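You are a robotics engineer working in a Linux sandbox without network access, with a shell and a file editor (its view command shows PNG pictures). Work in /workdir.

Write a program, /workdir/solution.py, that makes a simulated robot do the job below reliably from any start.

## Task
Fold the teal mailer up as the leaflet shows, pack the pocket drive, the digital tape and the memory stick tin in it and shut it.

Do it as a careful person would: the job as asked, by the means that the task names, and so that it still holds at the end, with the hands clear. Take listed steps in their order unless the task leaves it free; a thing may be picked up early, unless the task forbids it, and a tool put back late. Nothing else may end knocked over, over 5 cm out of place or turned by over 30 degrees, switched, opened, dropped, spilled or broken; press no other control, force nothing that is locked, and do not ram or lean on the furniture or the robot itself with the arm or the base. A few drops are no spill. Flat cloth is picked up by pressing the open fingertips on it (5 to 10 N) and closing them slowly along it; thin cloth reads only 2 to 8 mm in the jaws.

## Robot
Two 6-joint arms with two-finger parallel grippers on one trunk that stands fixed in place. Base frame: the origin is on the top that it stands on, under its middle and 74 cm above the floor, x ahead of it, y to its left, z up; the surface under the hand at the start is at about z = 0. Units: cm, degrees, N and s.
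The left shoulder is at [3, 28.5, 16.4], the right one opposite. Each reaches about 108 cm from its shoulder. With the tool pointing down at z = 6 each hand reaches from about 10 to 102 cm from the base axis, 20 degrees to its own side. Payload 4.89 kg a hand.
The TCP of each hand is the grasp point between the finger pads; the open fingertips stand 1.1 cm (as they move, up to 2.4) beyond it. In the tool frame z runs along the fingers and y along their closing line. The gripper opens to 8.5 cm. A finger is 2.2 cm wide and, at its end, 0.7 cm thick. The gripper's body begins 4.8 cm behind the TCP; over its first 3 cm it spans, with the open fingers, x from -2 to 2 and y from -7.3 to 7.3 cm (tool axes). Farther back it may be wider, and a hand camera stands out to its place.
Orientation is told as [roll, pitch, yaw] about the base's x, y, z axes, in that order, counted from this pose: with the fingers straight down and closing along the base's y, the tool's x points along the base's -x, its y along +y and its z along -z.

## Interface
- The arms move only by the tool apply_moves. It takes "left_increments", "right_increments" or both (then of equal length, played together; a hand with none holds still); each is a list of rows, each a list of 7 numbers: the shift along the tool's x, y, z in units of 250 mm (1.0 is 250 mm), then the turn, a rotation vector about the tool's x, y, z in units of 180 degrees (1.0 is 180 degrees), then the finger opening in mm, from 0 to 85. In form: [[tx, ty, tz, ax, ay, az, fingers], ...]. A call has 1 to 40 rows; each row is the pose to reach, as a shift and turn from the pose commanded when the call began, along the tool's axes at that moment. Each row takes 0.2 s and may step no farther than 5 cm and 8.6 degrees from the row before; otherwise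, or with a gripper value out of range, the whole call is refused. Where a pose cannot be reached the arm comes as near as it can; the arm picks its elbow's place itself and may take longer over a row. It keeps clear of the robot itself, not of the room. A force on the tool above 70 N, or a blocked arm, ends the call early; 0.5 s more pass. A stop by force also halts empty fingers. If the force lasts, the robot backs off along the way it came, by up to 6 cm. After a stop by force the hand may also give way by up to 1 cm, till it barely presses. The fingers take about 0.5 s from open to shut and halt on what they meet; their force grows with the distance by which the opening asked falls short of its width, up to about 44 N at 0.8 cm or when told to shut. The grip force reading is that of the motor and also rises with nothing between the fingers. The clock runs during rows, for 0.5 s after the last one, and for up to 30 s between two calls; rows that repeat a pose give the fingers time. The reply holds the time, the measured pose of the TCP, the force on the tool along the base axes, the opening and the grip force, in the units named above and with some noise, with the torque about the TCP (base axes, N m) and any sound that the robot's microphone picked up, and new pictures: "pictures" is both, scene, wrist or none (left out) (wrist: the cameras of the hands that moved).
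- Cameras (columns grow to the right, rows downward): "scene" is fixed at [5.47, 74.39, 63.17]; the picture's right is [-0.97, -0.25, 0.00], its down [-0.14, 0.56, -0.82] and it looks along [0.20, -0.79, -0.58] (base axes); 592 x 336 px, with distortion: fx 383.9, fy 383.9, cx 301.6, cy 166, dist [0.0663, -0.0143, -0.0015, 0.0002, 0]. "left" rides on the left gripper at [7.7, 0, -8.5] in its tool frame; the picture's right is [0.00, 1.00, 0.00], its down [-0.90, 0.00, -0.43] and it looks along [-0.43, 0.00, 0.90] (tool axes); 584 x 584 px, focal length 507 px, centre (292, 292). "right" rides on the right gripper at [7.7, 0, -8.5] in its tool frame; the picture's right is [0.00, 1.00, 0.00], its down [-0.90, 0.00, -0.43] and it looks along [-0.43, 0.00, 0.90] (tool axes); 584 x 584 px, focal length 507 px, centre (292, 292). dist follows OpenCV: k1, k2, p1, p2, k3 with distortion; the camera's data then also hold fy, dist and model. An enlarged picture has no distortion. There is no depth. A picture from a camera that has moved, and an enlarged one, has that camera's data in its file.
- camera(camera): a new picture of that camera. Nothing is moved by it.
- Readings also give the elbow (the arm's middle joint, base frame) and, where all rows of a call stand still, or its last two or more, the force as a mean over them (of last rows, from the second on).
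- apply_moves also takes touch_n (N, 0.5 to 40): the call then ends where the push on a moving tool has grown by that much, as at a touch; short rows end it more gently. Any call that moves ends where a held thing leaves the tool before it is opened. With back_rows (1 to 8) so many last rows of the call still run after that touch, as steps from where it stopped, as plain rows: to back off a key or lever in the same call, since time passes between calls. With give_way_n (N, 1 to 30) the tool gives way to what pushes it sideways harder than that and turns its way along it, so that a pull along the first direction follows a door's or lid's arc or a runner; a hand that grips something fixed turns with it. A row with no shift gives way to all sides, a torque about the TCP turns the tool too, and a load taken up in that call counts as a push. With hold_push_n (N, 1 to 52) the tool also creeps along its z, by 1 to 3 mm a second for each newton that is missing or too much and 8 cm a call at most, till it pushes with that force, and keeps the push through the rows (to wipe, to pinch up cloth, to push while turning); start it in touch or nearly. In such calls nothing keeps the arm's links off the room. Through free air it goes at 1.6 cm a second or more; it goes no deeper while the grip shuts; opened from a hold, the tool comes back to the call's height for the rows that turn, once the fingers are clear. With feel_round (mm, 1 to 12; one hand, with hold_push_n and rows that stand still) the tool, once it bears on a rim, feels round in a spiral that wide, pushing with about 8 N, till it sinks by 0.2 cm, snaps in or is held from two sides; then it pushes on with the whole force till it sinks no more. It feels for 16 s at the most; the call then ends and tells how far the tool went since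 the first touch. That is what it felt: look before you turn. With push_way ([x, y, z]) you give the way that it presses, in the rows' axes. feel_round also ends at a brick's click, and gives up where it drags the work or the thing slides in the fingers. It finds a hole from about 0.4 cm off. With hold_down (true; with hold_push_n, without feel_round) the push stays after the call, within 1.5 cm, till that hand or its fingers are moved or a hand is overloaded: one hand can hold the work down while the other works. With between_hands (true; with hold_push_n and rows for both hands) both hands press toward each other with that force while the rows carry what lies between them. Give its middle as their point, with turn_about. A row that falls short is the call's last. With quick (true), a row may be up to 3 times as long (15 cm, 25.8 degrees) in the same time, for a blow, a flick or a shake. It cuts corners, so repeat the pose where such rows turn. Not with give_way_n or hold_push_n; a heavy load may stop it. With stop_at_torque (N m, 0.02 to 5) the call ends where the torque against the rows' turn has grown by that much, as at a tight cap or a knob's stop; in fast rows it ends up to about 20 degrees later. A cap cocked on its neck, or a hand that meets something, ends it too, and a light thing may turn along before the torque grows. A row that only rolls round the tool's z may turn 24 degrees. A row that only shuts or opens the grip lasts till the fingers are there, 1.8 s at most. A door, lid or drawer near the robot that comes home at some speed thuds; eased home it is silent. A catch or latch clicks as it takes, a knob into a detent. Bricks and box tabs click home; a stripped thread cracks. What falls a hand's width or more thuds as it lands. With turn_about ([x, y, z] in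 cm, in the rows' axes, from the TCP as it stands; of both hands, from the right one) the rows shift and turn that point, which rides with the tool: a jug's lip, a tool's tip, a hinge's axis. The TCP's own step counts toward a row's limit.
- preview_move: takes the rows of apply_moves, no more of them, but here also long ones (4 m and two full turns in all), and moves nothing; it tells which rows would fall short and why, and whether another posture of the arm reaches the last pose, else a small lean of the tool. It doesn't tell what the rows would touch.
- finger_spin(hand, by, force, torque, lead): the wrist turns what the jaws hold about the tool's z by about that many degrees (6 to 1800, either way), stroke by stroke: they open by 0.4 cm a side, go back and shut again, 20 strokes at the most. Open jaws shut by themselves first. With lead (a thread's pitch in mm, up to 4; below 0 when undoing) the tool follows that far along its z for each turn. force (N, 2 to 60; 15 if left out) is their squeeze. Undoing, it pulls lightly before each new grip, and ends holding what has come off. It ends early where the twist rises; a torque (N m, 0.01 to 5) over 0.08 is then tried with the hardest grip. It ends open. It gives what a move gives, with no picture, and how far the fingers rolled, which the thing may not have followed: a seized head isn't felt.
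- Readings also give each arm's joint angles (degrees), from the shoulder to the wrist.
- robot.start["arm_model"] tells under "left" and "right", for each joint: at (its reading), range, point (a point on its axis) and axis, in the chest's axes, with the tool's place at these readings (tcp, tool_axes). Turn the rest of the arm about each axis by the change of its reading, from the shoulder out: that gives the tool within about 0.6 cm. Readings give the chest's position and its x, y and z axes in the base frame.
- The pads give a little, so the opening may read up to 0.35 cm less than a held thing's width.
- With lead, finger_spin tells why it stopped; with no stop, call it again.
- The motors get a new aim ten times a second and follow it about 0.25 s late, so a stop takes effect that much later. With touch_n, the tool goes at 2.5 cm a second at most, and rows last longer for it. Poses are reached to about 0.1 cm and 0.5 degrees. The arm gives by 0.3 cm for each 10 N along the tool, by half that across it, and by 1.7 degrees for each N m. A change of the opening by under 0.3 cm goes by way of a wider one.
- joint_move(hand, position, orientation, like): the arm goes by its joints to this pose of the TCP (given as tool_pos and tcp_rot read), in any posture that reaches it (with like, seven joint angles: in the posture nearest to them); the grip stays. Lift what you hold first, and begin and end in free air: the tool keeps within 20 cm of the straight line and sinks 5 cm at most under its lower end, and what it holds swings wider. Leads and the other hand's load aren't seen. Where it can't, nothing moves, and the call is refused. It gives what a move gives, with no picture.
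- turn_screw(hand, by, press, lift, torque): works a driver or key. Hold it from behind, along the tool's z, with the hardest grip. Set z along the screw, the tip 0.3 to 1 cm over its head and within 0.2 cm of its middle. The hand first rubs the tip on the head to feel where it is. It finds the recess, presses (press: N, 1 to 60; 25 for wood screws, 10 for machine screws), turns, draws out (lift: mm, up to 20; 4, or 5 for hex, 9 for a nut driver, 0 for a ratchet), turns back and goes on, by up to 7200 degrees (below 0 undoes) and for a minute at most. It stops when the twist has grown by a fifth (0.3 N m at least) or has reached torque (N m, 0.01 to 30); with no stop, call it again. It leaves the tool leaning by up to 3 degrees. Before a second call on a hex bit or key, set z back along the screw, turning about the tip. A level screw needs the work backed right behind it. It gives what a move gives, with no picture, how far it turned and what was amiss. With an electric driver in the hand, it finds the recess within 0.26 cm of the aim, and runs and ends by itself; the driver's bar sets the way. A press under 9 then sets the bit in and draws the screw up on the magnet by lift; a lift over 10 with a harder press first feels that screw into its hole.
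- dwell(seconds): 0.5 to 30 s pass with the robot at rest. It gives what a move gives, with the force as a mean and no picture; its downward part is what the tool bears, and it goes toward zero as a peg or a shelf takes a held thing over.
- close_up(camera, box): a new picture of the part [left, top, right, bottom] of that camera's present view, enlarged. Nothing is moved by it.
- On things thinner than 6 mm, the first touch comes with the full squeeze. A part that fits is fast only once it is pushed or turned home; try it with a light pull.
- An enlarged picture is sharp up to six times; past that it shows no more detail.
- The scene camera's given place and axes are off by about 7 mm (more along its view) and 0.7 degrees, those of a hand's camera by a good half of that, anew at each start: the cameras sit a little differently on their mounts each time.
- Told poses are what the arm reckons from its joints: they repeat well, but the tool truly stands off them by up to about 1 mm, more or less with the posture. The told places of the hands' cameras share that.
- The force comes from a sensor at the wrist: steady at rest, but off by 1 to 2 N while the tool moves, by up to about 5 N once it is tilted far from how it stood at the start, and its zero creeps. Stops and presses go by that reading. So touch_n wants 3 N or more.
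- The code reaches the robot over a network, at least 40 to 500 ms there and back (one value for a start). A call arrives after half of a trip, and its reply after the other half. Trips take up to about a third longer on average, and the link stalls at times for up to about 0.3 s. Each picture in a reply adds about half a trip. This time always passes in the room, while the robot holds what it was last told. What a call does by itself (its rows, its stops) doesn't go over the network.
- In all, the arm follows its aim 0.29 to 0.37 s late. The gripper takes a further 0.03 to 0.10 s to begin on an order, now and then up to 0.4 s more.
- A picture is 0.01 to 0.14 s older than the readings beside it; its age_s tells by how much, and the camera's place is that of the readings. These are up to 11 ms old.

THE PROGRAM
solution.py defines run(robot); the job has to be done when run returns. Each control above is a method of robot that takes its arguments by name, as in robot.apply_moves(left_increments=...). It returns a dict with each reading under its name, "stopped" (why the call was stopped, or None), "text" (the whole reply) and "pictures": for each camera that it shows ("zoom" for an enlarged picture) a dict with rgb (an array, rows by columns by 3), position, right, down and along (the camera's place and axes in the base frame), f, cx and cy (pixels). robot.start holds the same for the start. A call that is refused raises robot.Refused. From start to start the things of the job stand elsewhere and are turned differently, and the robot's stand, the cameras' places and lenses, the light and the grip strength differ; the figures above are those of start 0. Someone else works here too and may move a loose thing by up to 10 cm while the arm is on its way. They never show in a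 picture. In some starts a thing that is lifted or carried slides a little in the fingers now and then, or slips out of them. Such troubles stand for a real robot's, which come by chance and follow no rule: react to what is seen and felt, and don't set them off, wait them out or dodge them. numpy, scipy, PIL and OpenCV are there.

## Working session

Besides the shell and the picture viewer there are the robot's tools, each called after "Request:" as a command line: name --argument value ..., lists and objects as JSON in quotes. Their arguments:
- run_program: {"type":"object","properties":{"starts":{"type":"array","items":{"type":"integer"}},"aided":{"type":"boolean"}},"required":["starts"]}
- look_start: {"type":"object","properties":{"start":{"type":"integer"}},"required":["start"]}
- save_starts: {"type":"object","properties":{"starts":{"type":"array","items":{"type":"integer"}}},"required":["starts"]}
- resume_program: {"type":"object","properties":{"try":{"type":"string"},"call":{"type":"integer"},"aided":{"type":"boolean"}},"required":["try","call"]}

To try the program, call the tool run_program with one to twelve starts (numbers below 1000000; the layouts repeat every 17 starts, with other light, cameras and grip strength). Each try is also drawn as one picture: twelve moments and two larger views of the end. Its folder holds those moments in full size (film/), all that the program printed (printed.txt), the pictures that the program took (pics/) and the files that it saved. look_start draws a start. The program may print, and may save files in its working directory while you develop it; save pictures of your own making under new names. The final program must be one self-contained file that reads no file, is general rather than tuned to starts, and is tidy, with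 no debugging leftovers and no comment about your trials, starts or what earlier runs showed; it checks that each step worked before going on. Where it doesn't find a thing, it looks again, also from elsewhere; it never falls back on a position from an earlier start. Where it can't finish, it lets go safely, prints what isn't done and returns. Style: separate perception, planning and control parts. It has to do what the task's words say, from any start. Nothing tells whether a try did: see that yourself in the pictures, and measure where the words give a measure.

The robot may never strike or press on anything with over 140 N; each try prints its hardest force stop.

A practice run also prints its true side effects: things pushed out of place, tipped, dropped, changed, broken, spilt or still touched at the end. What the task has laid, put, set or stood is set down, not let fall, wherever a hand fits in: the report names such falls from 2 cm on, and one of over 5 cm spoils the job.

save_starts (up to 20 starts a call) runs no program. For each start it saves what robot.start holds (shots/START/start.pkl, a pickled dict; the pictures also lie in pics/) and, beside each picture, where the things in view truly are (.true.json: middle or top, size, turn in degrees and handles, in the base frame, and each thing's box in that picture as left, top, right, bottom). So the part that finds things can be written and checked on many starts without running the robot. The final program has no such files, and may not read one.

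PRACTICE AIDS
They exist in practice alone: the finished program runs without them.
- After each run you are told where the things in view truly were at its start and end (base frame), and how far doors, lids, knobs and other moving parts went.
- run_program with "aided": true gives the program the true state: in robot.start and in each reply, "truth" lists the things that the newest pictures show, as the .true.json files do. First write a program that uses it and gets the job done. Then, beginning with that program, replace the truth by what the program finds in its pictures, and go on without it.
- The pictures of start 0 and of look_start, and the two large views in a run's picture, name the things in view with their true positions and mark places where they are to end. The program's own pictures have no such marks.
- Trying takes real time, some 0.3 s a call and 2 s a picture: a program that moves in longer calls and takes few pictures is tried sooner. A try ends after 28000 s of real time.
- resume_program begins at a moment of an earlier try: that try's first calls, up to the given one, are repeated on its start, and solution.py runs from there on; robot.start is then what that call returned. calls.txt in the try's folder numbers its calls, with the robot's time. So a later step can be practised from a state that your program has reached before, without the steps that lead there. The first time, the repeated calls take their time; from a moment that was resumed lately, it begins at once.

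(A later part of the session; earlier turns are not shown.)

View /workdir/tmp/m.png

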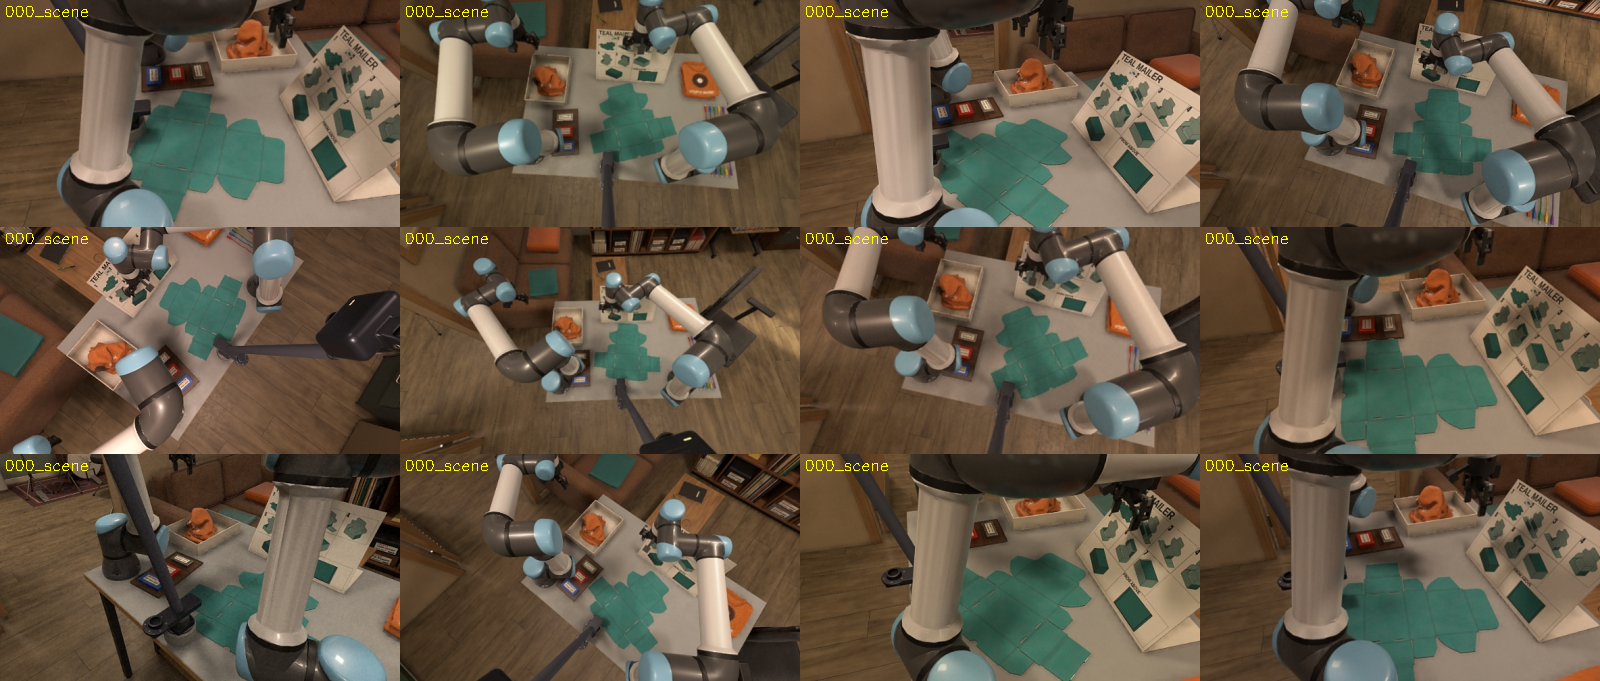

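```bash
mkdir -p /workdir/src && cd /workdir && cat > src/10_model.py <<'E'
"""Fold the teal mailer, pack the drive, the tape and the tin in it, and shut it.

Parts: model (card and hand geometry), perception, planning, control, and the job's steps.
Lengths are in cm and angles in degrees. The mailer's own axes are u (along its walls,
to the right), v (from the front wall toward the lid) and z, from the middle of its floor.
"""
import itertools

import cv2
import numpy as np
from scipy import ndimage, optimize, sparse
from scipy.sparse import csgraph
from scipy.spatial.transform import Rotation

# ======================================================================================
# Model
# ======================================================================================

UP = np.array([0.0, 0.0, 1.0])
HANDS = ('left', 'right')
OTHER = {'left': 'right', 'right': 'left'}
SIGN = {'left': -1, 'right': 1}

# The robot.
ARM_FOOT = {'left': np.array([6.0, 42.0]), 'right': np.array([6.0, -42.0])}
TIP = 2.4                    # shut fingertips beyond the TCP
FINGER_HALF_WIDTH = 1.1
PAD = 0.65                   # thickness of a finger's end

# The blank.
CARD = 0.3
FLOOR_U, FLOOR_V = 9.82, 6.15
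WALL, WALL_TOP, INNER_WALL, LID, TUCK = 7.1, 0.71, 6.82, 11.97, 6.48
EAR_U, WING_U = 9.5, 8.67


class Failure(Exception):
    """A step could not be done."""


def turn(axis, degrees):
    return Rotation.from_rotvec(np.asarray(axis, float) * np.radians(degrees)).as_matrix()


def heading(degrees):
    return np.array([np.cos(np.radians(degrees)), np.sin(np.radians(degrees))])


def bearing(vector):
    return np.degrees(np.arctan2(vector[1], vector[0]))


def wrap(degrees, about=0.0):
    return (degrees - about + 180.0) % 360.0 - 180.0 + about


def rectangle(u0, u1, v0, v1):
    return [(u0, v0), (u1, v0), (u1, v1), (u0, v1)]


def make_panels():
    """Each panel's parent, outward direction, crease distance and convex outline when flat."""
    top, lid_end = FLOOR_V + WALL, FLOOR_V + WALL + LID
    tuck = [(8.25, lid_end), (8.25, 29.7), (7.7, 31.1), (6.3, lid_end + TUCK)]
    panels = {
        'floor': (None, (0, 0), 0, rectangle(-FLOOR_U, FLOOR_U, -FLOOR_V, FLOOR_V)),
        'front': ('floor', (0, -1), FLOOR_V, rectangle(-EAR_U, EAR_U, -top, -FLOOR_V)),
        'back': ('floor', (0, 1), FLOOR_V, rectangle(-EAR_U, EAR_U, FLOOR_V, top)),
        'lid': ('back', (0, 1), top, rectangle(-WING_U, WING_U, top, lid_end)),
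        'tuck': ('lid', (0, 1), lid_end, tuck + [(-u, v) for u, v in tuck[::-1]]),
    }
    ear = np.array([(EAR_U, 6.45), (15.05, 6.45), (15.05, 11.5), (12.3, 13.1), (EAR_U, 13.1)])
    wing = np.array([(WING_U, 13.6), (11.5, 15.0), (13.3, 16.8), (14.85, 18.7), (14.85, 22.4), (WING_U, 24.6)])
    a, b, c, d = np.cumsum([FLOOR_U, WALL, WALL_TOP, INNER_WALL])
    for side, s in SIGN.items():
        out = (s, 0)
        panels[side + ' front ear'] = ('front', out, EAR_U, ear * (s, -1))
        panels[side + ' back ear'] = ('back', out, EAR_U, ear * (s, 1))
        panels[side + ' wing'] = ('lid', out, WING_U, wing * (s, 1))
        panels[side + ' outer'] = ('floor', out, a, rectangle(s * a, s * b, -6.2, 6.2))
        panels[side + ' top'] = (side + ' outer', out, b, rectangle(s * b, s * c, -5.85, 5.85))
        panels[side + ' inner'] = (side + ' top', out, c, [(s * c, -5.85), (s * d, -5.6), (s * d, 5.6), (s * c, 5.85)])
    return {name: (parent, np.array([*out, 0.0]), crease, np.array([(u, v, CARD / 2) for u, v in outline]))
            for name, (parent, out, crease, outline) in panels.items()}


PANELS = make_panels()


def panel_placements(folds):
    """Rotation and shift of each panel in the mailer's axes, for the given crease angles."""
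    placed = {'floor': (np.eye(3), np.zeros(3))}
    for name, (parent, out, crease, _) in PANELS.items():
        if parent:
            rot, shift = placed[parent]
            fold = turn((out[1], -out[0], 0), folds.get(name, 0.0))
            pivot = out * crease + UP * CARD / 2
            placed[name] = (rot @ fold, shift + rot @ (pivot - fold @ pivot))
    return placed


class Frame:
    """A place and turn on the table."""

    def __init__(self, x, y, yaw):
        self.xy = np.array([x, y], float)
        self.yaw = float(yaw)
        self.rot = turn(UP, yaw)

    def to_base(self, points):
        return np.asarray(points, float) @ self.rot.T + [*self.xy, 0.0]

    def from_base(self, points):
        return (np.asarray(points, float) - [*self.xy, 0.0]) @ self.rot

    def direction(self, uv):
        return self.rot[:2, :2] @ np.asarray(uv, float)


BASE = Frame(0, 0, 0)


def finger_length(opening):
    """How far the fingertips stand beyond the TCP at an opening in mm."""
    return TIP - 5.715 * (0.9954 - np.sqrt(1 - (opening / 114.3 - 0.096) ** 2))


class Pose:
    """A hand's waypoint: where its shut fingertips are, its yaw, the lean of its wrist away
    from over them (a level vector, in degrees), its opening (mm) and the speed to get there."""

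    def __init__(self, tip, yaw, lean=(0, 0), grip=0.0, speed=22.0):
        self.tip = np.array(tip, float)
        self.yaw = float(yaw)
        self.lean = np.array(lean, float)
        self.grip = float(grip)
        self.speed = speed

    @classmethod
    def from_reading(cls, position, rpy, yaw_near):
        rot = Rotation.from_euler('xyz', rpy, degrees=True).as_matrix()
        axis = rot[:, 2]
        lean = axis[:2] / max(np.hypot(*axis[:2]), 1e-9) * np.degrees(np.arccos(min(1.0, axis[2])))
        yaw = bearing((turn((lean[1], -lean[0], 0), 1.0) @ rot)[:, 0])
        return cls(np.array(position) - TIP * axis, wrap(yaw, yaw_near), lean)

    @property
    def rot(self):
        return turn((-self.lean[1], self.lean[0], 0), 1.0) @ turn(UP, self.yaw) * [-1.0, 1.0, -1.0]

    @property
    def tcp(self):
        return self.tip - TIP * self.rot[:, 2]

    def but(self, shift=(0, 0, 0), z=None, **changes):
        values = {'tip': self.tip + shift, 'yaw': self.yaw, 'lean': self.lean, 'grip': self.grip, **changes}
        pose = Pose(**values)
        if z is not None:
            pose.tip[2] = z
        return pose

    def toward(self, goal, part):
        return Pose(self.tip + part * (goal.tip - self.tip), self.yaw + part * (goal.yaw - self.yaw),
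                    self.lean + part * (goal.lean - self.lean), goal.grip)


def hand_pose(hand, frame, point, camera, lean=(0, 0), grip=0.0, speed=22.0, contact=(0, 0, 0)):
    """The pose that brings the tool's point `contact` (tool axes, from the shut fingertips) to
    `point`, with the hand's camera on the side `camera`. All directions are in `frame`."""
    yaw = wrap(bearing(-frame.direction(camera)), 40 * SIGN[hand])
    pose = Pose(frame.to_base(point), yaw, frame.direction(lean), grip, speed)
    pose.tip = pose.tip - pose.rot @ contact
    return pose


E
cat > src/40_control.py <<'E'
# ======================================================================================
# Control
# ======================================================================================

ROW_SECONDS = 0.2


class Hands:
    """Moves the two hands through waypoints and keeps their latest readings."""

    def __init__(self, robot):
        self.robot = robot
        self.reply = robot.start
        self.aim = {}
        for hand in HANDS:
            joints = self.reply[hand + '_joint angles']
            self.aim[hand] = Pose((0, 0, 0), SIGN[hand] * (joints[0] - joints[6]), grip=min(85, self.width(hand) * 10))
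            self.aim[hand] = self.at(hand)

    def at(self, hand):
        pose = Pose.from_reading(self.reply[hand + '_tool_pos'], self.reply[hand + '_tcp_rot'], self.aim[hand].yaw)
        return pose.but(grip=self.aim[hand].grip)

    def force(self, hand):
        return np.array(self.reply[hand + '_contact_force'])

    def width(self, hand):
        return self.reply[hand + '_grip_width']

    @staticmethod
    def _row_count(start, goal):
        angle = np.degrees(Rotation.from_matrix(start.rot.T @ start.toward(goal, 0.1).rot).magnitude()) * 10
        way = np.linalg.norm(goal.tip - start.tip)
        return int(np.ceil(max(1, angle / 7.8, way / (goal.speed * ROW_SECONDS) - 1e-6)))

    def _rows(self, paths, in_step):
        """Poses for each row. With in_step, the hands reach their n-th waypoints together."""
        legs = {hand: list(zip([self.aim[hand]] + path, path)) for hand, path in paths.items()}
        counts = {hand: [self._row_count(*leg) for leg in legs[hand]] for hand in legs}
        if in_step:
            counts = dict.fromkeys(counts, np.max(list(counts.values()), axis=0))
        rows = {hand: [a.toward(b, (k + 1) / n) for (a, b), n in zip(legs[hand], counts[hand]) for k in range(n)]
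                for hand in legs}
        length = max(map(len, rows.values()))
        return {hand: poses + poses[-1:] * (length - len(poses)) for hand, poses in rows.items()}

    def _increments(self, hand, poses):
        rot, tcp = self.aim[hand].rot, self.aim[hand].tcp
        return [[*((pose.tcp - tcp) @ rot / 25).tolist(),
                 *(Rotation.from_matrix(rot.T @ pose.rot).as_rotvec() / np.pi).tolist(), pose.grip] for pose in poses]

    def move(self, paths, in_step=False, **options):
        """Runs {hand: [waypoints]}; returns why the robot stopped early, or None."""
        rows = self._rows(paths, in_step)
        for first in range(0, len(next(iter(rows.values()))), 40):
            part = {hand: poses[first:first + 40] for hand, poses in rows.items()}
            self.reply = self.robot.apply_moves(
                **{hand + '_increments': self._increments(hand, poses) for hand, poses in part.items()}, **options)
            for hand, poses in part.items():
                self.aim[hand] = poses[-1]
                free = np.linalg.norm(self.force(hand)) < 1.5
                strayed = np.linalg.norm(self.at(hand).tip - poses[-1].tip) > 1.5
                if self.reply['stopped'] or free or strayed:
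                    self.aim[hand] = self.at(hand)
            if self.reply['stopped']:
                return self.reply['stopped']
        return None

    def wait(self, seconds):
        self.reply = self.robot.dwell(seconds=seconds)

    def feel(self, hand, shift, speed, newtons):
        """Creeps along `shift` until something is touched; tells whether it was."""
        return bool(self.move({hand: [self.aim[hand].but(shift, speed=speed)]}, touch_n=newtons))

    def press_down(self, hand, newtons):
        """Bears down from just above the card, and goes on doing so till the hand is moved."""
        pose = self.aim[hand]
        self.move({hand: [pose] * 6}, hold_push_n=newtons, hold_down=True, push_way=(-UP @ pose.rot).tolist())
        self.aim[hand] = self.at(hand)

    def grip(self, hand, opening):
        self.move({hand: [self.aim[hand].but(grip=opening)]})
        return self.width(hand)

    def picture(self, hand):
        return self.robot.camera(camera=hand)['pictures'][hand]


E
cat > dev/hooks.py <<'E'
# ---------------- dev hooks ----------------
import json as _json, sys as _sys, pickle as _pickle
np.set_printoptions(suppress=True, linewidth=200)
LOG = open('log.txt', 'w')
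def log(*a):
    print(*a, file=LOG); LOG.flush()
SH = {'front wall':'F','back wall':'B','lid':'L','tuck flap':'T','left front ear':'lfe','right front ear':'rfe','left back ear':'lbe','right back ear':'rbe','left outer wall':'lo','left wall top':'lt','left inner wall':'li','right outer wall':'ro','right wall top':'rt','right inner wall':'ri','left lid wing':'lw','right lid wing':'rw'}
TRUTH = {}
SHOWN = {}
def note_truth(r):
    for t in r.get('truth') or []: TRUTH[t['name']] = t
    s = []
    names = [t['name'] for t in r.get('truth') or []]
    if 'teal mailer' in names:
        m = TRUTH['teal mailer']; v = (tuple(m['centre']), m['yaw'], m['tilt'])
        if SHOWN.get('M') != v: s.append(f"M{m['centre']} y{m['yaw']:.0f} t{m['tilt']}"); SHOWN['M'] = v
    for k, v in SH.items():
        if 'teal mailer ' + k in names:
            a = TRUTH['teal mailer ' + k]['now']
            if abs(a - SHOWN.get(v, 0)) >= 1.5: s.append(f"{v}={a:.0f}"); SHOWN[v] = a
    for k in ('pocket drive', 'digital tape', 'memory stick tin'):
        if k in names:
            m = TRUTH[k]; v = (tuple(m['centre']), m['yaw'], m['tilt'])
            if SHOWN.get(k) != v: s.append(f"{k.split()[-1]}{m['centre']} y{m['yaw']:.0f} t{m['tilt']}"); SHOWN[k] = v
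    return ' '.join(s)
def true_frame():
    m = TRUTH['teal mailer']
    return Frame(m['centre'][0], m['centre'][1], m['yaw'])
class Spy:
    """Wraps the robot: logs each call; with PEEK adds a scene picture (for the truth)."""
    def __init__(s, robot, peek):
        s._r = robot; s.start = robot.start; s.Refused = robot.Refused; s.peek = peek; s.n = 0
        log('start', note_truth(robot.start))
    def __getattr__(s, name):
        f = getattr(s._r, name)
        def call(**kw):
            if name == 'apply_moves' and s.peek and 'pictures' not in kw: kw['pictures'] = s.peek
            r = f(**kw); s.n += 1
            fr = _sys._getframe(1); where = []
            while fr and len(where) < 2:
                if fr.f_code.co_name not in ('move', 'call', '<dictcomp>', '<listcomp>', 'go'): where.append(fr.f_code.co_name)
                fr = fr.f_back
            tru = note_truth(r)
            txt = f"{s.n} {'<'.join(where)} {r.get('t')}"
            if name in ('apply_moves', 'dwell'):
                F = true_frame() if 'teal mailer' in TRUTH else FRAME[0]
                for h in HANDS:
                    if h + '_increments' in kw or np.linalg.norm(r[h + '_contact_force']) > 2:
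                        p = Pose.from_reading(r[h + '_tool_pos'], r[h + '_tcp_rot'], 0)
                        txt += f" {h[0].upper() if h + '_increments' in kw else h[0]}"
                        if h + '_increments' in kw: txt += "(%.1f %.1f %.2f) g%.2f " % (*F.from_base(p.tip), r[h + '_grip_width'])
                        txt += "f(%.0f %.0f %.0f)" % tuple(np.array(r[h + '_contact_force']) @ F.rot + 0.0)
                extra = [l for l in r['text'].split('\n') if not l.startswith(('t:', 'left_', 'right_', 'chest', 'left joints', 'right joints', 'pictures', 'truth')) and 'mean' not in l]
                txt += ' ' + ' '.join(e[:110] for e in extra)
            log(txt.replace('-0 ', '0 ').replace('-0)', '0)'), '|', tru)
            if name == 'camera' and kw['camera'] != 'scene':
                _pickle.dump({'pic': r['pictures'][kw['camera']], 'hand': kw['camera'], 'truth': dict(TRUTH), 'reply': {k: v for k, v in LAST[0].items() if k not in ('pictures', 'truth')}}, open(f'view{s.n:03d}.pkl', 'wb'))
            if name in ('apply_moves', 'dwell'): LAST[0] = r
            return r
        return call
FRAME = [BASE]; LAST = [{}]
def zoom(robot, P, half=50):
    pic = SCENE[0] = SCENE[0] or robot.camera(camera='scene')['pictures']['scene']
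    d = np.array(P) - np.array(pic['position']); z = d @ np.array(pic['along'])
    x = pic['cx'] + pic['f'] * (d @ np.array(pic['right'])) / z; y = pic['cy'] + pic['f'] * (d @ np.array(pic['down'])) / z
    return robot.close_up(camera='scene', box=[max(0, int(x - half * 1.4)), max(0, int(y - half)), min(592, int(x + half * 1.4)), min(336, int(y + half))])
SCENE = [None]

E
cat > src/50_steps.py <<'E'
# ======================================================================================
# Steps
# ======================================================================================

def chain_contact(links, folds, lean, inset):
    """Where a fingertip must be (distance out from the first crease, height) to hold a chain of
    panels at these folds from outside, `inset` from the chain's free edge."""
    slopes = np.cumsum(folds)
    edge = sum(link * heading(slope) for link, slope in zip(links, slopes)) + [0, CARD / 2]
    edge = edge + CARD / 2 * heading(slopes[-1] - 90)
    return edge - inset * heading(max(slopes[-1], 90 - lean))


class Pusher:
    """A shut hand that works with its narrow side in an upright plane across a crease."""

    def __init__(self, hand, frame, out, crease, along=0.0):
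        self.hand, self.frame, self.out = hand, frame, np.array(out, float)
        self.origin = self.out * crease + np.abs(self.out[::-1]) * along

    def pose(self, reach, z, lean=0.0, speed=22.0):
        return hand_pose(self.hand, self.frame, [*(self.origin + self.out * reach), z], self.out, self.out * lean,
                         speed=speed, contact=(-FINGER_HALF_WIDTH, 0, 0))

    def where(self, pose):
        corner = self.frame.from_base(pose.tip - FINGER_HALF_WIDTH * pose.rot[:, 0])
        return (corner[:2] - self.origin) @ self.out, corner[2]


def lift_edge(hands, pusher, edge, panel, top=70, rows=8, preload=0.35, over=0.5):
    hand = pusher.hand
    hands.feel(hand, (0, 0, -0.7), 0.25, 3)
    if not hands.feel(hand, (*pusher.frame.direction(-1.6 * pusher.out), 0), 0.45, 4):
        return False
    reach, z = pusher.where(hands.at(hand))
    arc = [pusher.pose(reach - preload * k / 2, z) for k in (1, 2)]
    for k in range(1, rows + 1):
        out, up = panel * heading(top * k / rows)
        arc.append(pusher.pose(reach - preload - panel + out - over * k / rows, z + up))
    hands.move({hand: arc})
    return np.linalg.norm(hands.force(hand)) > 1.5


E
cat > dev/exp.py <<'E'
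def run(robot):
    robot = Spy(robot, 'scene'); H = Hands(robot); LAST[0] = robot.start
    H.move({h: [H.aim[h].but(z=max(40, H.aim[h].tip[2])), Pose((28, -17 * SIGN[h], 48), 0, (15, 0), 85)] for h in HANDS})
    for h in HANDS: H.picture(h)
    H.move({h: [Pose((24, -15 * SIGN[h], 40), 90 * SIGN[h], (0, 5 * SIGN[h]), 85)] for h in HANDS})
    for h in HANDS: H.picture(h)
    H.move({h: [Pose((34, -13 * SIGN[h], 30), 160 * SIGN[h], (0, 0), 85)] for h in HANDS})
    for h in HANDS: H.picture(h)
    F = true_frame()
    B = F.yaw > 0
    lifter, holder = ('left', 'right') if B else ('right', 'left')
    u = -6 if B else min((-7, -6, -5, -4, -3, 3, 4, 5, 6, 7, 8), key=lambda u: abs(F.to_base((u, -15, 0))[1] + 12.5))
    P = Pusher(lifter, F, (0, -1), FLOOR_V, u)
    hold = hand_pose(holder, F, (u, 9, 0.65), (-1, 0.3) if not B else (-1, 1), (0, 0))
    H.move({lifter: [P.pose(WALL + 0.7, 20), P.pose(WALL + 0.7, 2), P.pose(WALL + 0.7, 0.25, speed=8)], holder: [hold.but(z=20), hold.but(z=2), hold.but(speed=8)]}, in_step=True)
    H.press_down(holder, 25)
    log('lift', lift_edge(H, P, WALL, WALL))
    r, z = P.where(H.at(lifter))
    H.move({lifter: [P.pose(WALL + 1, z, 10), P.pose(WALL + 0.3, 1.2, 20, 10)]})
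    H.move({lifter: [P.pose(*chain_contact([WALL], [a], 20, 2.4), 20, 7) for a in (32, 45, 60, 75, 90)]})
    H.move({lifter: [P.pose(*chain_contact([WALL], [a], 20, 2.0), 20, 7) for a in (105, 120, 131, 140)]})
    H.wait(4)
    H.move({lifter: [P.pose(*chain_contact([WALL], [a], 20, 1.5), 20, 10) for a in (120, 95, 70)] + [P.pose(3, 12)]})
    H.move({h: [H.aim[h].but(z=14)] for h in HANDS})
E
cat > dev/build.sh <<'E'
#!/bin/bash
# build.sh [exp file]: dev build with hooks; no argument = final build
cd /workdir
if [ -z "$1" ]; then cat src/*.py > solution.py; else cat src/*.py dev/hooks.py $1 > solution.py; fi
python -m py_compile solution.py
E
chmod +x dev/build.sh; dev/build.sh dev/exp.py
```

```text
(no output)
```

Request:
run_program --starts '[7,1,6]' --aided true

```text
start 7: the program ran to its end; ended at 40 s after 20 calls; force stops 0; side effects: none; picture: runs/014_start7/film.png
truly, at the start (base frame, cm): teal mailer middle [19.6, -12.7, 0.2], turned -78.0 degrees; pocket drive middle [7.8, 25.3, 1.3], turned -84.0 degrees; teal mailer inside top [20.0, -12.6, 0.3], turned -78.0 degrees; digital tape middle [16.4, 26.2, 1.3], turned -84.0 degrees; memory stick tin middle [24.7, 27.0, 1.4], turned -84.0 degrees; leaflet middle [62.0, -7.1, 13.3], turned -89.0 degrees; teal mailer tuck flap middle [47.3, -6.5, 0.2], turned to -0.0 degrees (shut 90.0, open 0.0); teal mailer left lid wing middle [35.9, 2.6, 0.2], turned to 0.0 degrees (shut 90.0, open 0.0); orange t-shirt middle [48.0, 38.9, 4.0], its own corners (two of the hem, then the upper outer ends) [[47.6, 30.8, 0.7], [45.7, 38.4, 0.6], [57.8, 40.5, 0.6], [40.7, 32.8, 0.8]], the middle of its top edge [53.3, 48.1, 0.7], 17% lying open; teal mailer lid middle [38.4, -8.5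, 0.2], turned to -0.0 degrees (shut 90.0, open 0.0); shirt basket middle [49.0, 38.0, 3.0], turned -90.0 degrees; teal mailer left back ear middle [26.3, 1.4, 0.2], turned to 0.0 degrees (shut 90.0, open 0.0); teal mailer right lid wing middle [40.8, -19.6, 0.2], turned to 0.0 degrees (shut 90.0, open 0.0); teal mailer back wall middle [29.1, -10.6, 0.2], turned to -0.0 degrees (shut 90.0, open 0.0); teal mailer right back ear middle [31.6, -22.6, 0.2], turned to 0.0 degrees (shut 90.0, open 0.0); teal mailer left outer wall middle [16.7, 0.4, 0.2], turned to 0.0 degrees (shut 90.0, open 0.0)
truly, at the end (base frame, cm): teal mailer middle [20.0, -12.7, 0.2], turned -78.0 degrees; pocket drive middle [7.8, 25.3, 1.3], turned -84.0 degrees; teal mailer inside top [20.4, -12.6, 0.3], turned -78.0 degrees; digital tape middle [16.4, 26.2, 1.3], turned -84.0 degrees; memory stick tin middle [24.7, 27.0, 1.4], turned -84.0 degrees; teal mailer front wall middle [13.3, -14.2, 3.6], turned to 77.6 degrees (shut 90.0, open 0.0); teal mailer back wall middle [29.5, -10.6, 0.2], turned to 0.0 degrees (shut 90.0, open 0.0); teal mailer left front ear middle [10.6, -2.2, 3.5], turned to -1.3 degrees (shut 90.0, open 0.0); teal mailer left back ear middle [26.7, 1.3, 0.2], turned to 0.2 degrees (shut 90.0, open 0.0); teal mailer lid middle [38.8, -8.6, 0.2], turned to 0.1 degrees (shut 90.0, open 0.0); teal mailer left lid wing middle [36.4, 2.5, 0.2], turned to 0.1 degrees (shut 90.0, open 0.0); teal mailer left outer wall middle [17.1, 0.4, 0.2], turned to 0.3 degrees (shut 90.0, open 0.0); teal mailer right front ear middle [15.9, -26.2, 3.5], turned to -1.3 degrees (shut 90.0, open 0.0); teal mailer right back ear middle [32.0, -22.6, 0.2], turned to 0.1 degrees (shut 90.0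, open 0.0); teal mailer left wall top middle [16.3, 4.2, 0.2], turned to -0.0 degrees (shut 90.0, open 0.0); teal mailer right lid wing middle [41.3, -19.7, 0.2], turned to 0.1 degrees (shut 90.0, open 0.0)
truly, parts that move: teal mailer tuck flap turns from 90 (shut) to 0 (open) degrees: -0 at the start, -0 to -0 on the way, -0 at the end; teal mailer left lid wing turns from 90 (shut) to 0 (open) degrees: 0 at the start, 0 to 0.1 on the way, 0.1 at the end; teal mailer lid turns from 90 (shut) to 0 (open) degrees: -0 at the start, -0 to 0.1 on the way, 0.1 at the end; teal mailer left back ear turns from 90 (shut) to 0 (open) degrees: 0 at the start, 0 to 0.2 on the way, 0.2 at the end; teal mailer right lid wing turns from 90 (shut) to 0 (open) degrees: 0 at the start, 0 to 0.1 on the way, 0.1 at the end; teal mailer back wall turns from 90 (shut) to 0 (open) degrees: -0 at the start, -0 to 5.9 on the way, 0 at the end; teal mailer right back ear turns from 90 (shut) to 0 (open) degrees: 0 at the start, 0 to 0.1 on the way, 0.1 at the end; teal mailer left outer wall turns from 90 (shut) to 0 (open) degrees: 0 at the start, 0 to 0.9 on the way, 0.3 at the end

start 1: the program ran to its end; ended at 40 s after 20 calls; force stops 0; side effects: none; picture: runs/014_start1/film.png
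truly, at the start (base frame, cm): teal mailer middle [16.8, -6.2, 0.2], turned -73.0 degrees; pocket drive middle [8.7, 28.1, 1.3], turned -89.0 degrees; teal mailer inside top [17.1, -6.1, 0.3], turned -73.0 degrees; digital tape middle [17.3, 28.2, 1.3], turned -89.0 degrees; memory stick tin middle [25.7, 28.4, 1.4], turned -89.0 degrees; teal mailer tuck flap middle [44.0, 2.0, 0.2], turned to -0.0 degrees (shut 90.0, open 0.0); leaflet middle [62.0, -9.8, 13.3], turned -92.0 degrees; teal mailer lid middle [35.2, -0.7, 0.2], turned to -0.0 degrees (shut 90.0, open 0.0); teal mailer left lid wing middle [31.9, 10.2, 0.2], turned to 0.0 degrees (shut 90.0, open 0.0); teal mailer right lid wing middle [38.5, -11.5, 0.2], turned to 0.0 degrees (shut 90.0, open 0.0); teal mailer back wall middle [26.1, -3.4, 0.2], turned to -0.0 degrees (shut 90.0, open 0.0); teal mailer left back ear middle [22.4, 8.3, 0.2], turned to 0.0 degrees (shut 90.0, open 0.0); orange t-shirt middle [48.0, 38.9, 4.0], its own corners (two of the hem, then the upper outer ends) [[47.5, 30.8, 0.7], [45.7, 38.4, 0.6], [57.8, 40.5, 0.6], [40.7, 32.8, 0.8]], the middle of its top edge [53.3, 48.1, 0.7], 17% lying open; teal mailer right back ear middle [29.4, -15.2, 0.2], turned to 0.0 degrees (shut 90.0, open 0.0); shirt basket middle [49.0, 38.0, 3.0], turned -90.0 degrees; teal mailer left outer wall middle [12.9, 6.7, 0.2], turned to 0.0 degrees (shut 90.0, open 0.0)
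truly, at the end (base frame, cm): teal mailer middle [17.0, -6.2, 0.2], turned -73.0 degrees; pocket drive middle [8.7, 28.1, 1.3], turned -89.0 degrees; teal mailer inside top [17.4, -6.1, 0.3], turned -73.0 degrees; digital tape middle [17.3, 28.2, 1.3], turned -89.0 degrees; memory stick tin middle [25.7, 28.4, 1.4], turned -89.0 degrees; teal mailer back wall middle [26.3, -3.4, 0.2], turned to 0.1 degrees (shut 90.0, open 0.0); teal mailer front wall middle [7.7, -9.0, 0.2], turned to -0.2 degrees (shut 90.0, open 0.0); teal mailer right back ear middle [29.7, -15.2, 0.2], turned to 0.1 degrees (shut 90.0, open 0.0); teal mailer right front ear middle [11.3, -20.7, 0.2], turned to 0.0 degrees (shut 90.0, open 0.0); teal mailer lid middle [35.4, -0.7, 0.2], turned to 0.0 degrees (shut 90.0, open 0.0); teal mailer right lid wing middle [38.7, -11.6, 0.2], turned to 0.1 degrees (shut 90.0, open 0.0); teal mailer right outer wall middle [20.8, -19.0, 0.2], turned to 0.3 degrees (shut 90.0, open 0.0); teal mailer left back ear middle [22.7, 8.3, 0.2], turned to 0.0 degrees (shut 90.0, open 0.0); teal mailer left front ear middle [4.3, 2.8, 0.2], turned to 0.0 degrees (shut 90.0, open 0.0); teal mailer right wall top middle [21.9, -22.8, 0.2], turned to -0.0 degrees (shut 90.0, open 0.0); teal mailer left lid wing middle [32.2, 10.2, 0.2], turned to 0.1 degrees (shut 90.0, open 0.0)
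truly, parts that move: teal mailer tuck flap turns from 90 (shut) to 0 (open) degrees: -0 at the start, -0 to -0 on the way, -0 at the end; teal mailer lid turns from 90 (shut) to 0 (open) degrees: -0 at the start, -0 to -0 on the way, 0 at the end; teal mailer left lid wing turns from 90 (shut) to 0 (open) degrees: 0 at the start, 0 to 0.1 on the way, 0.1 at the end; teal mailer right lid wing turns from 90 (shut) to 0 (open) degrees: 0 at the start, 0 to 0.1 on the way, 0.1 at the end; teal mailer back wall turns from 90 (shut) to 0 (open) degrees: -0 at the start, -0 to 0.1 on the way, 0.1 at the end; teal mailer left back ear turns from 90 (shut) to 0 (open) degrees: 0 at the start, 0 to 0 on the way, 0 at the end; teal mailer right back ear turns from 90 (shut) to 0 (open) degrees: 0 at the start, 0 to 0.1 on the way, 0.1 at the end; teal mailer left outer wall turns from 90 (shut) to 0 (open) degrees: 0 at the start, 0 to 0.3 on the way, 0.3 at the end

start 6: the program ran to its end; ended at 40 s after 20 calls; force stops 0; side effects: none; picture: runs/014_start6/film.png
truly, at the start (base frame, cm): teal mailer middle [23.3, 9.5, 0.2], turned 139.0 degrees; pocket drive middle [57.3, -11.9, 1.3], turned 128.0 degrees; teal mailer inside top [23.1, 9.2, 0.3], turned 139.0 degrees; digital tape middle [50.5, -17.2, 1.3], turned 128.0 degrees; memory stick tin middle [44.0, -22.5, 1.4], turned 128.0 degrees; outgoing tray middle [50.5, -17.2, 0.5], turned 128.0 degrees; orange t-shirt middle [36.0, -47.3, 4.0], its own corners (two of the hem, then the upper outer ends) [[30.6, -41.3, 0.7], [37.2, -45.4, 0.6], [30.2, -55.4, 0.6], [36.9, -37.8, 0.8]], the middle of its top edge [38.7, -57.5, 0.7], 17% lying open; shirt basket middle [34.6, -47.4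, 3.0], turned 135.0 degrees; teal mailer left front ear middle [38.9, 8.8, 0.2], turned to -0.0 degrees (shut 90.0, open 0.0); teal mailer front wall middle [29.6, 16.8, 0.2], turned to 0.0 degrees (shut 90.0, open 0.0); teal mailer left inner wall middle [39.4, -4.2, 0.2], turned to 0.0 degrees (shut 90.0, open 0.0)
truly, at the end (base frame, cm): teal mailer middle [23.3, 9.5, 0.2], turned 140.0 degrees; pocket drive middle [57.3, -11.9, 1.3], turned 128.0 degrees; teal mailer inside top [23.0, 9.2, 0.3], turned 140.0 degrees; digital tape middle [50.5, -17.2, 1.3], turned 128.0 degrees; memory stick tin middle [44.0, -22.5, 1.4], turned 128.0 degrees; teal mailer front wall middle [27.7, 14.7, 3.6], turned to 79.2 degrees (shut 90.0, open 0.0); teal mailer left front ear middle [37.0, 6.8, 3.5], turned to -0.9 degrees (shut 90.0, open 0.0); teal mailer back wall middle [17.0, 2.1, 0.2], turned to 0.0 degrees (shut 90.0, open 0.0); teal mailer left back ear middle [26.4, -5.7, 0.2], turned to 0.1 degrees (shut 90.0, open 0.0); teal mailer left outer wall middle [33.5, 0.8, 0.2], turned to 0.5 degrees (shut 90.0, open 0.0); teal mailer left lid wing middle [19.5, -12.6, 0.2], turned to 0.2 degrees (shut 90.0, open 0.0); teal mailer lid middle [10.8, -5.2, 0.2], turned to 0.0 degrees (shut 90.0, open 0.0); teal mailer left wall top middle [36.5, -1.7, 0.2], turned to -0.0 degrees (shut 90.0, open 0.0); teal mailer right front ear middle [18.3, 22.6, 3.5], turned to -0.9 degrees (shut 90.0, open 0.0); teal mailer left inner wall middle [39.4, -4.2, 0.2], turned to -0.0 degrees (shut 90.0, open 0.0); teal mailer right back ear middle [7.7, 10.1, 0.2], turned to 0.0 degrees (shut 90.0, open 0.0)
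truly, parts that move: teal mailer left front ear turns from 90 (shut) to 0 (open) degrees: -0 at the start, -4.5 to -0 on the way, -0.9 at the end; teal mailer front wall turns from 90 (shut) to 0 (open) degrees: 0 at the start, 0 to 137.9 on the way, 79.2 at the end; teal mailer left inner wall turns from 90 (shut) to 0 (open) degrees: 0 at the start, 0 to 0 on the way, -0 at the end; teal mailer left lid wing turns from 90 (shut) to 0 (open) degrees: 0 at the start, 0 to 0.2 on the way, 0.2 at the end; teal mailer left back ear turns from 90 (shut) to 0 (open) degrees: 0 at the start, 0 to 0.1 on the way, 0.1 at the end; teal mailer right front ear turns from 90 (shut) to 0 (open) degrees: -0 at the start, -4.5 to -0 on the way, -0.9 at the end; teal mailer right outer wall turns from 90 (shut) to 0 (open) degrees: 0 at the start, 0 to 0 on the way, 0 at the end; teal mailer back wall turns from 90 (shut) to 0 (open) degrees: -0 at the start, -0 to 5.8 on the way, 0 at the end
```

```bash
cd /workdir && for s in 7 1 6; do tail -n +11 runs/014_start$s/log.txt | cut -c1-220; done; cat > dev/views.py <<'E'
import sys,pickle,cv2,numpy as np
out,cols,w=sys.argv[1],int(sys.argv[2]),int(sys.argv[3]); ims=[]
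for f in sys.argv[4:]:
    im=cv2.resize(pickle.load(open(f,'rb'))['pic']['rgb'][::-1,::-1,::-1],(w,w),interpolation=cv2.INTER_AREA); cv2.putText(im,f[-18:-4],(4,16),0,0.5,(0,255,255)); ims.append(im)
ims+=[ims[0]*0]*(-len(ims)%cols)
cv2.imwrite(out,np.vstack([np.hstack(ims[i:i+cols]) for i in range(0,len(ims),cols)]))
E
python dev/views.py tmp/m.png 6 270 runs/014_start{7,1,6}/view*.pkl
```

```text
10 run<<module> 15.7 L(-3.0 9.0 0.62) g0.00 f(0 0 1) R(-3.0 -15.2 0.35) g0.00 f(0 0 0)  | 
11 press_down<run 17.6 L(-3.0 9.0 0.27) g0.00 f(-7 -3 24)  | 
12 feel<lift_edge 20.2 lf(-6 -3 24) R(-2.9 -15.2 -0.03) g0.00 f(0 0 0) stopped in row 10 (right hand): the force on the tool changed by as much as was asked; the commanded pose now  | 
13 feel<lift_edge 23.2 lf(-6 -3 24) R(-3.0 -14.4 0.00) g0.00 f(1 1 0) stopped in row 12 (right hand): the force on the tool changed by as much as was asked; the commanded pose now  | 
14 lift_edge<run 25.9 lf(0 7 24) R(-3.0 -9.5 6.81) g0.00 f(1 -6 8)  | M[20.1, -12.7, 0.2] y-78 t0 F=72
lift True
15 run<<module> 27.6 lf(0 7 25) R(-3.1 -15.1 0.78) g0.00 f(-1 0 1)  | F=33
16 run<<module> 30.2 lf(0 7 25) R(-3.0 -8.1 4.53) g0.00 f(0 -5 2)  | M[20.2, -12.7, 0.8] y-78 t6 F=73 B=6
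17 run<<module> 31.7 lf(1 7 25) R(-3.0 -4.0 3.30) g0.00 f(1 -6 3)  | M[20.1, -12.7, 0.4] y-78 t2 F=136 B=2
18 wait<run 36.3 lf(1 7 25) rf(0 -5 2)  | M[20.1, -12.7, 0.3] y-78 t2 lfe=-2 rfe=-2
19 run<<module> 38.6 lf(-3 7 26) R(-3.1 -10.7 12.01) g0.00 f(0 0 0)  | M[20.1, -12.7, 0.2] y-78 t0 F=78 B=0
20 run<<module> 40.1 L(-3.1 8.7 12.90) g0.00 f(0 0 0) R(-3.0 -10.7 14.02) g0.00 f(0 0 0)  | M[20.0, -12.7, 0.2] y-78 t0
10 run<<module> 15.8 L(2.9 9.0 0.57) g0.00 f(0 0 1) R(3.1 -15.2 0.31) g0.00 f(0 0 1)  | 
11 press_down<run 17.8 L(2.9 9.0 0.22) g0.00 f(-7 -2 24)  | 
12 feel<lift_edge 19.9 lf(-7 -2 24) R(3.0 -15.1 0.00) g0.00 f(0 0 1) stopped in row 8 (right hand): the force on the tool changed by as much as was asked; the commanded pose now l | 
13 feel<lift_edge 23.0 lf(-7 -2 24) R(3.0 -14.4 -0.01) g0.00 f(0 0 0) stopped in row 13 (right hand): the force on the tool changed by as much as was asked; the commanded pose now  | 
14 lift_edge<run 25.7 lf(-3 6 25) R(2.9 -9.2 6.68) g0.00 f(0 0 -1)  | M[17.1, -6.2, 0.2] y-73 t0
lift False
15 run<<module> 27.4 lf(-3 6 25) R(2.8 -14.8 0.86) g0.00 f(0 0 0)  | 
16 run<<module> 29.9 lf(-3 6 25) R(2.9 -7.6 4.38) g0.00 f(0 0 -1)  | 
17 run<<module> 31.4 lf(-4 6 25) R(2.9 -3.7 3.13) g0.00 f(1 0 -1)  | 
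18 wait<run 35.9 lf(-3 6 25)  | 
19 run<<module> 38.2 lf(-3 6 25) R(2.9 -10.6 12.10) g0.00 f(-1 0 -1)  | 
20 run<<module> 39.7 L(2.8 8.8 13.03) g0.00 f(0 0 -1) R(2.9 -10.4 13.98) g0.00 f(-1 0 0)  | M[17.0, -6.2, 0.2] y-73 t0
10 run<<module> 14.4 L(-6.1 -15.0 0.26) g0.00 f(0 0 0) R(-5.9 8.9 0.71) g0.00 f(0 0 0)  | 
11 press_down<run 16.5 R(-5.9 8.9 0.22) g0.00 f(0 6 25)  | 
12 feel<lift_edge 18.8 L(-6.2 -15.1 -0.04) g0.00 f(0 0 0) rf(0 6 25) stopped in row 8 (left hand): the force on the tool changed by as much as was asked; the commanded pose now li | 
13 feel<lift_edge 21.7 L(-6.2 -14.4 0.01) g0.00 f(0 -1 0) rf(0 6 25) stopped in row 11 (left hand): the force on the tool changed by as much as was asked; the commanded pose now l | 
14 lift_edge<run 24.5 L(-6.2 -8.9 6.96) g0.00 f(-2 -4 6) rf(0 7 27)  | M[23.3, 9.5, 0.2] y140 t0 F=76
lift True
15 run<<module> 26.4 L(-6.2 -14.4 0.79) g0.00 f(0 0 0) rf(0 7 26)  | F=36
16 run<<module> 29.1 L(-6.3 -7.5 4.56) g0.00 f(0 -6 1) rf(0 7 27)  | M[23.2, 9.5, 0.8] y140 t6 F=80 B=6
17 run<<module> 30.7 L(-6.1 -3.6 3.35) g0.00 f(0 -8 3) rf(0 7 26)  | M[23.3, 9.5, 0.3] y140 t1 F=137 B=1 lfe=-3 rfe=-2
18 wait<run 35.4 lf(-1 -6 2) rf(0 7 26)  | lfe=-4 rfe=-4
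19 run<<module> 37.8 L(-6.2 -10.2 12.03) g0.00 f(0 0 0) rf(0 7 26)  | M[23.3, 9.5, 0.2] y140 t0 F=79 lfe=-1
20 run<<module> 39.5 L(-6.2 -10.2 13.99) g0.00 f(0 -1 0) R(-5.7 8.9 13.08) g0.00 f(0 0 -1)  | rfe=-1
```

View /workdir/tmp/m.png

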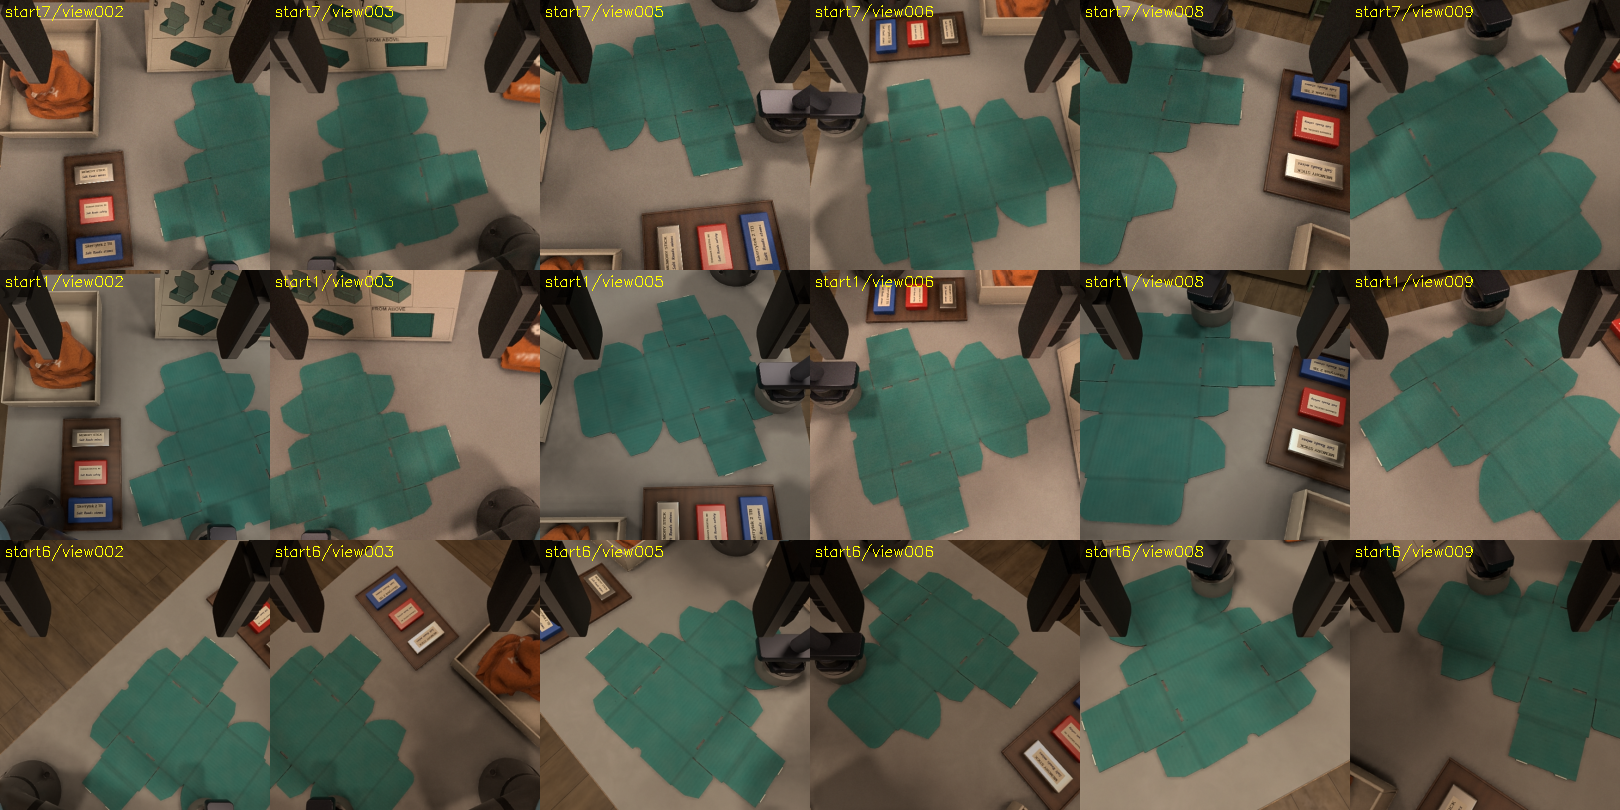

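```bash
cd /workdir && tail -3 runs/014_start7/calls.txt | cut -c1-150; python - <<'E'
import re
s=open('src/50_steps.py').read()
s=s.replace("def __init__(self, hand, frame, out, crease, along=0.0):\n        self.hand, self.frame, self.out = hand, frame, np.array(out, float)","def __init__(self, hand, frame, out, crease, along=0.0, camera=1):\n        self.hand, self.frame, self.out, self.camera = hand, frame, np.array(out, float), camera")
s=s.replace("""self.out, self.out * lean,
                         speed=speed, contact=(-FINGER_HALF_WIDTH, 0, 0))""","""self.camera * self.out,
                         self.out * lean, speed=speed, contact=(-self.camera * FINGER_HALF_WIDTH, 0, 0))""")
s=s.replace("pose.tip - FINGER_HALF_WIDTH * pose.rot[:, 0]","pose.tip - self.camera * FINGER_HALF_WIDTH * pose.rot[:, 0]")
open('src/50_steps.py','w').write(s)
E
cat >> dev/hooks.py <<'E'
def begin(robot, peek='scene'):
    robot = Spy(robot, peek); H = Hands(robot); LAST[0] = robot.start
    SCENE[0] = robot.camera(camera='scene')['pictures']['scene']
    for h in HANDS:
        if robot.start[h + '_grip_force'] > 10 or H.width(h) < 0.15: H.aim[h].grip = 0
    return robot, H, true_frame()
E
cat > dev/exp.py <<'E'
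def run(robot):
    robot, H, F = begin(robot)
    handle = lambda F, v=-FLOOR_V, z=1.2, grip=0, speed=22, lean=0: hand_pose('right', F, (4, v, 0.15), (1, 0), (0, -lean), grip, speed, contact=(0, 0, z - 0.15))
    H.move({'right': [handle(F, -6.8, 11, 36), handle(F, -6.8, 3, 36, 12), handle(F, -6.3, 1.2, 36, 8)], 'left': [Pose((38, 8, 20), 0)]})
    H.move({'right': [handle(F)] * 3})
    P1 = Frame(16.5, -9, -90)
    H.move({'right': [handle(P1, speed=6)]})
    H.move({'right': [handle(P1, lean=15, z=1.0)]})
    F = true_frame()
    P = Pusher('left', F, (0, 1), FLOOR_V, 2.5, camera=-1)
    links = [WALL, LID, TUCK]; E = sum(links)
    H.move({'left': [P.pose(E + 0.7, 15), P.pose(E + 0.7, 2), P.pose(E + 0.7, 0.25, speed=8)]})
    log('lift', lift_edge(H, P, E, TUCK, top=75))
    r, z = P.where(H.at('left'))
    H.move({'left': [P.pose(E + 0.3, z), P.pose(E + 0.3, 1.0, 0, 10)]})
    zoom(robot, F.to_base((0, 10, 5)), 70)
    key = [(0, 0, 35), (4, 3, 50), (12, 6, 50), (24, 8, 48), (36, 8, 45), (50, 8, 45)]
    H.move({'left': [P.pose(*chain_contact(links, k, 0, 2.8), 0, 7) for k in key]})
    zoom(robot, F.to_base((0, 10, 5)), 70)
    H.move({'left': [P.pose(*chain_contact(links, (b, 8, 45), 0, 2.8), 0, 7) for b in (60, 70)]})
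    fr = [Frame(x, -9, -90) for x in (19.5, 23, 27, 33)]
    H.move({'right': [handle(f, lean=15, speed=7) for f in fr], 'left': [Pusher('left', f, (0, 1), FLOOR_V, 0, -1).pose(*chain_contact(links, (b, 8, 45), 0, 3.5), 10, 7) for f, b in zip(fr, (78, 86, 94, 100))]}, in_step=True)
    H.wait(2)
    zoom(robot, F.to_base((0, 10, 5)), 70)
    P = Pusher('left', fr[-1], (0, 1), FLOOR_V, 0, -1)
    H.move({'left': [P.pose(*chain_contact(links, (b, 5, 40), 0, 2.8), 0, 10) for b in (85, 70, 55, 40)] + [P.pose(*chain_contact(links, (40, 5, 40), 0, -5))]})
    zoom(robot, F.to_base((0, 10, 5)), 70)
E
dev/build.sh dev/exp.py
```

```text
18 36.3 s dwell
19 38.6 s apply_moves
20 40.1 s apply_moves
```

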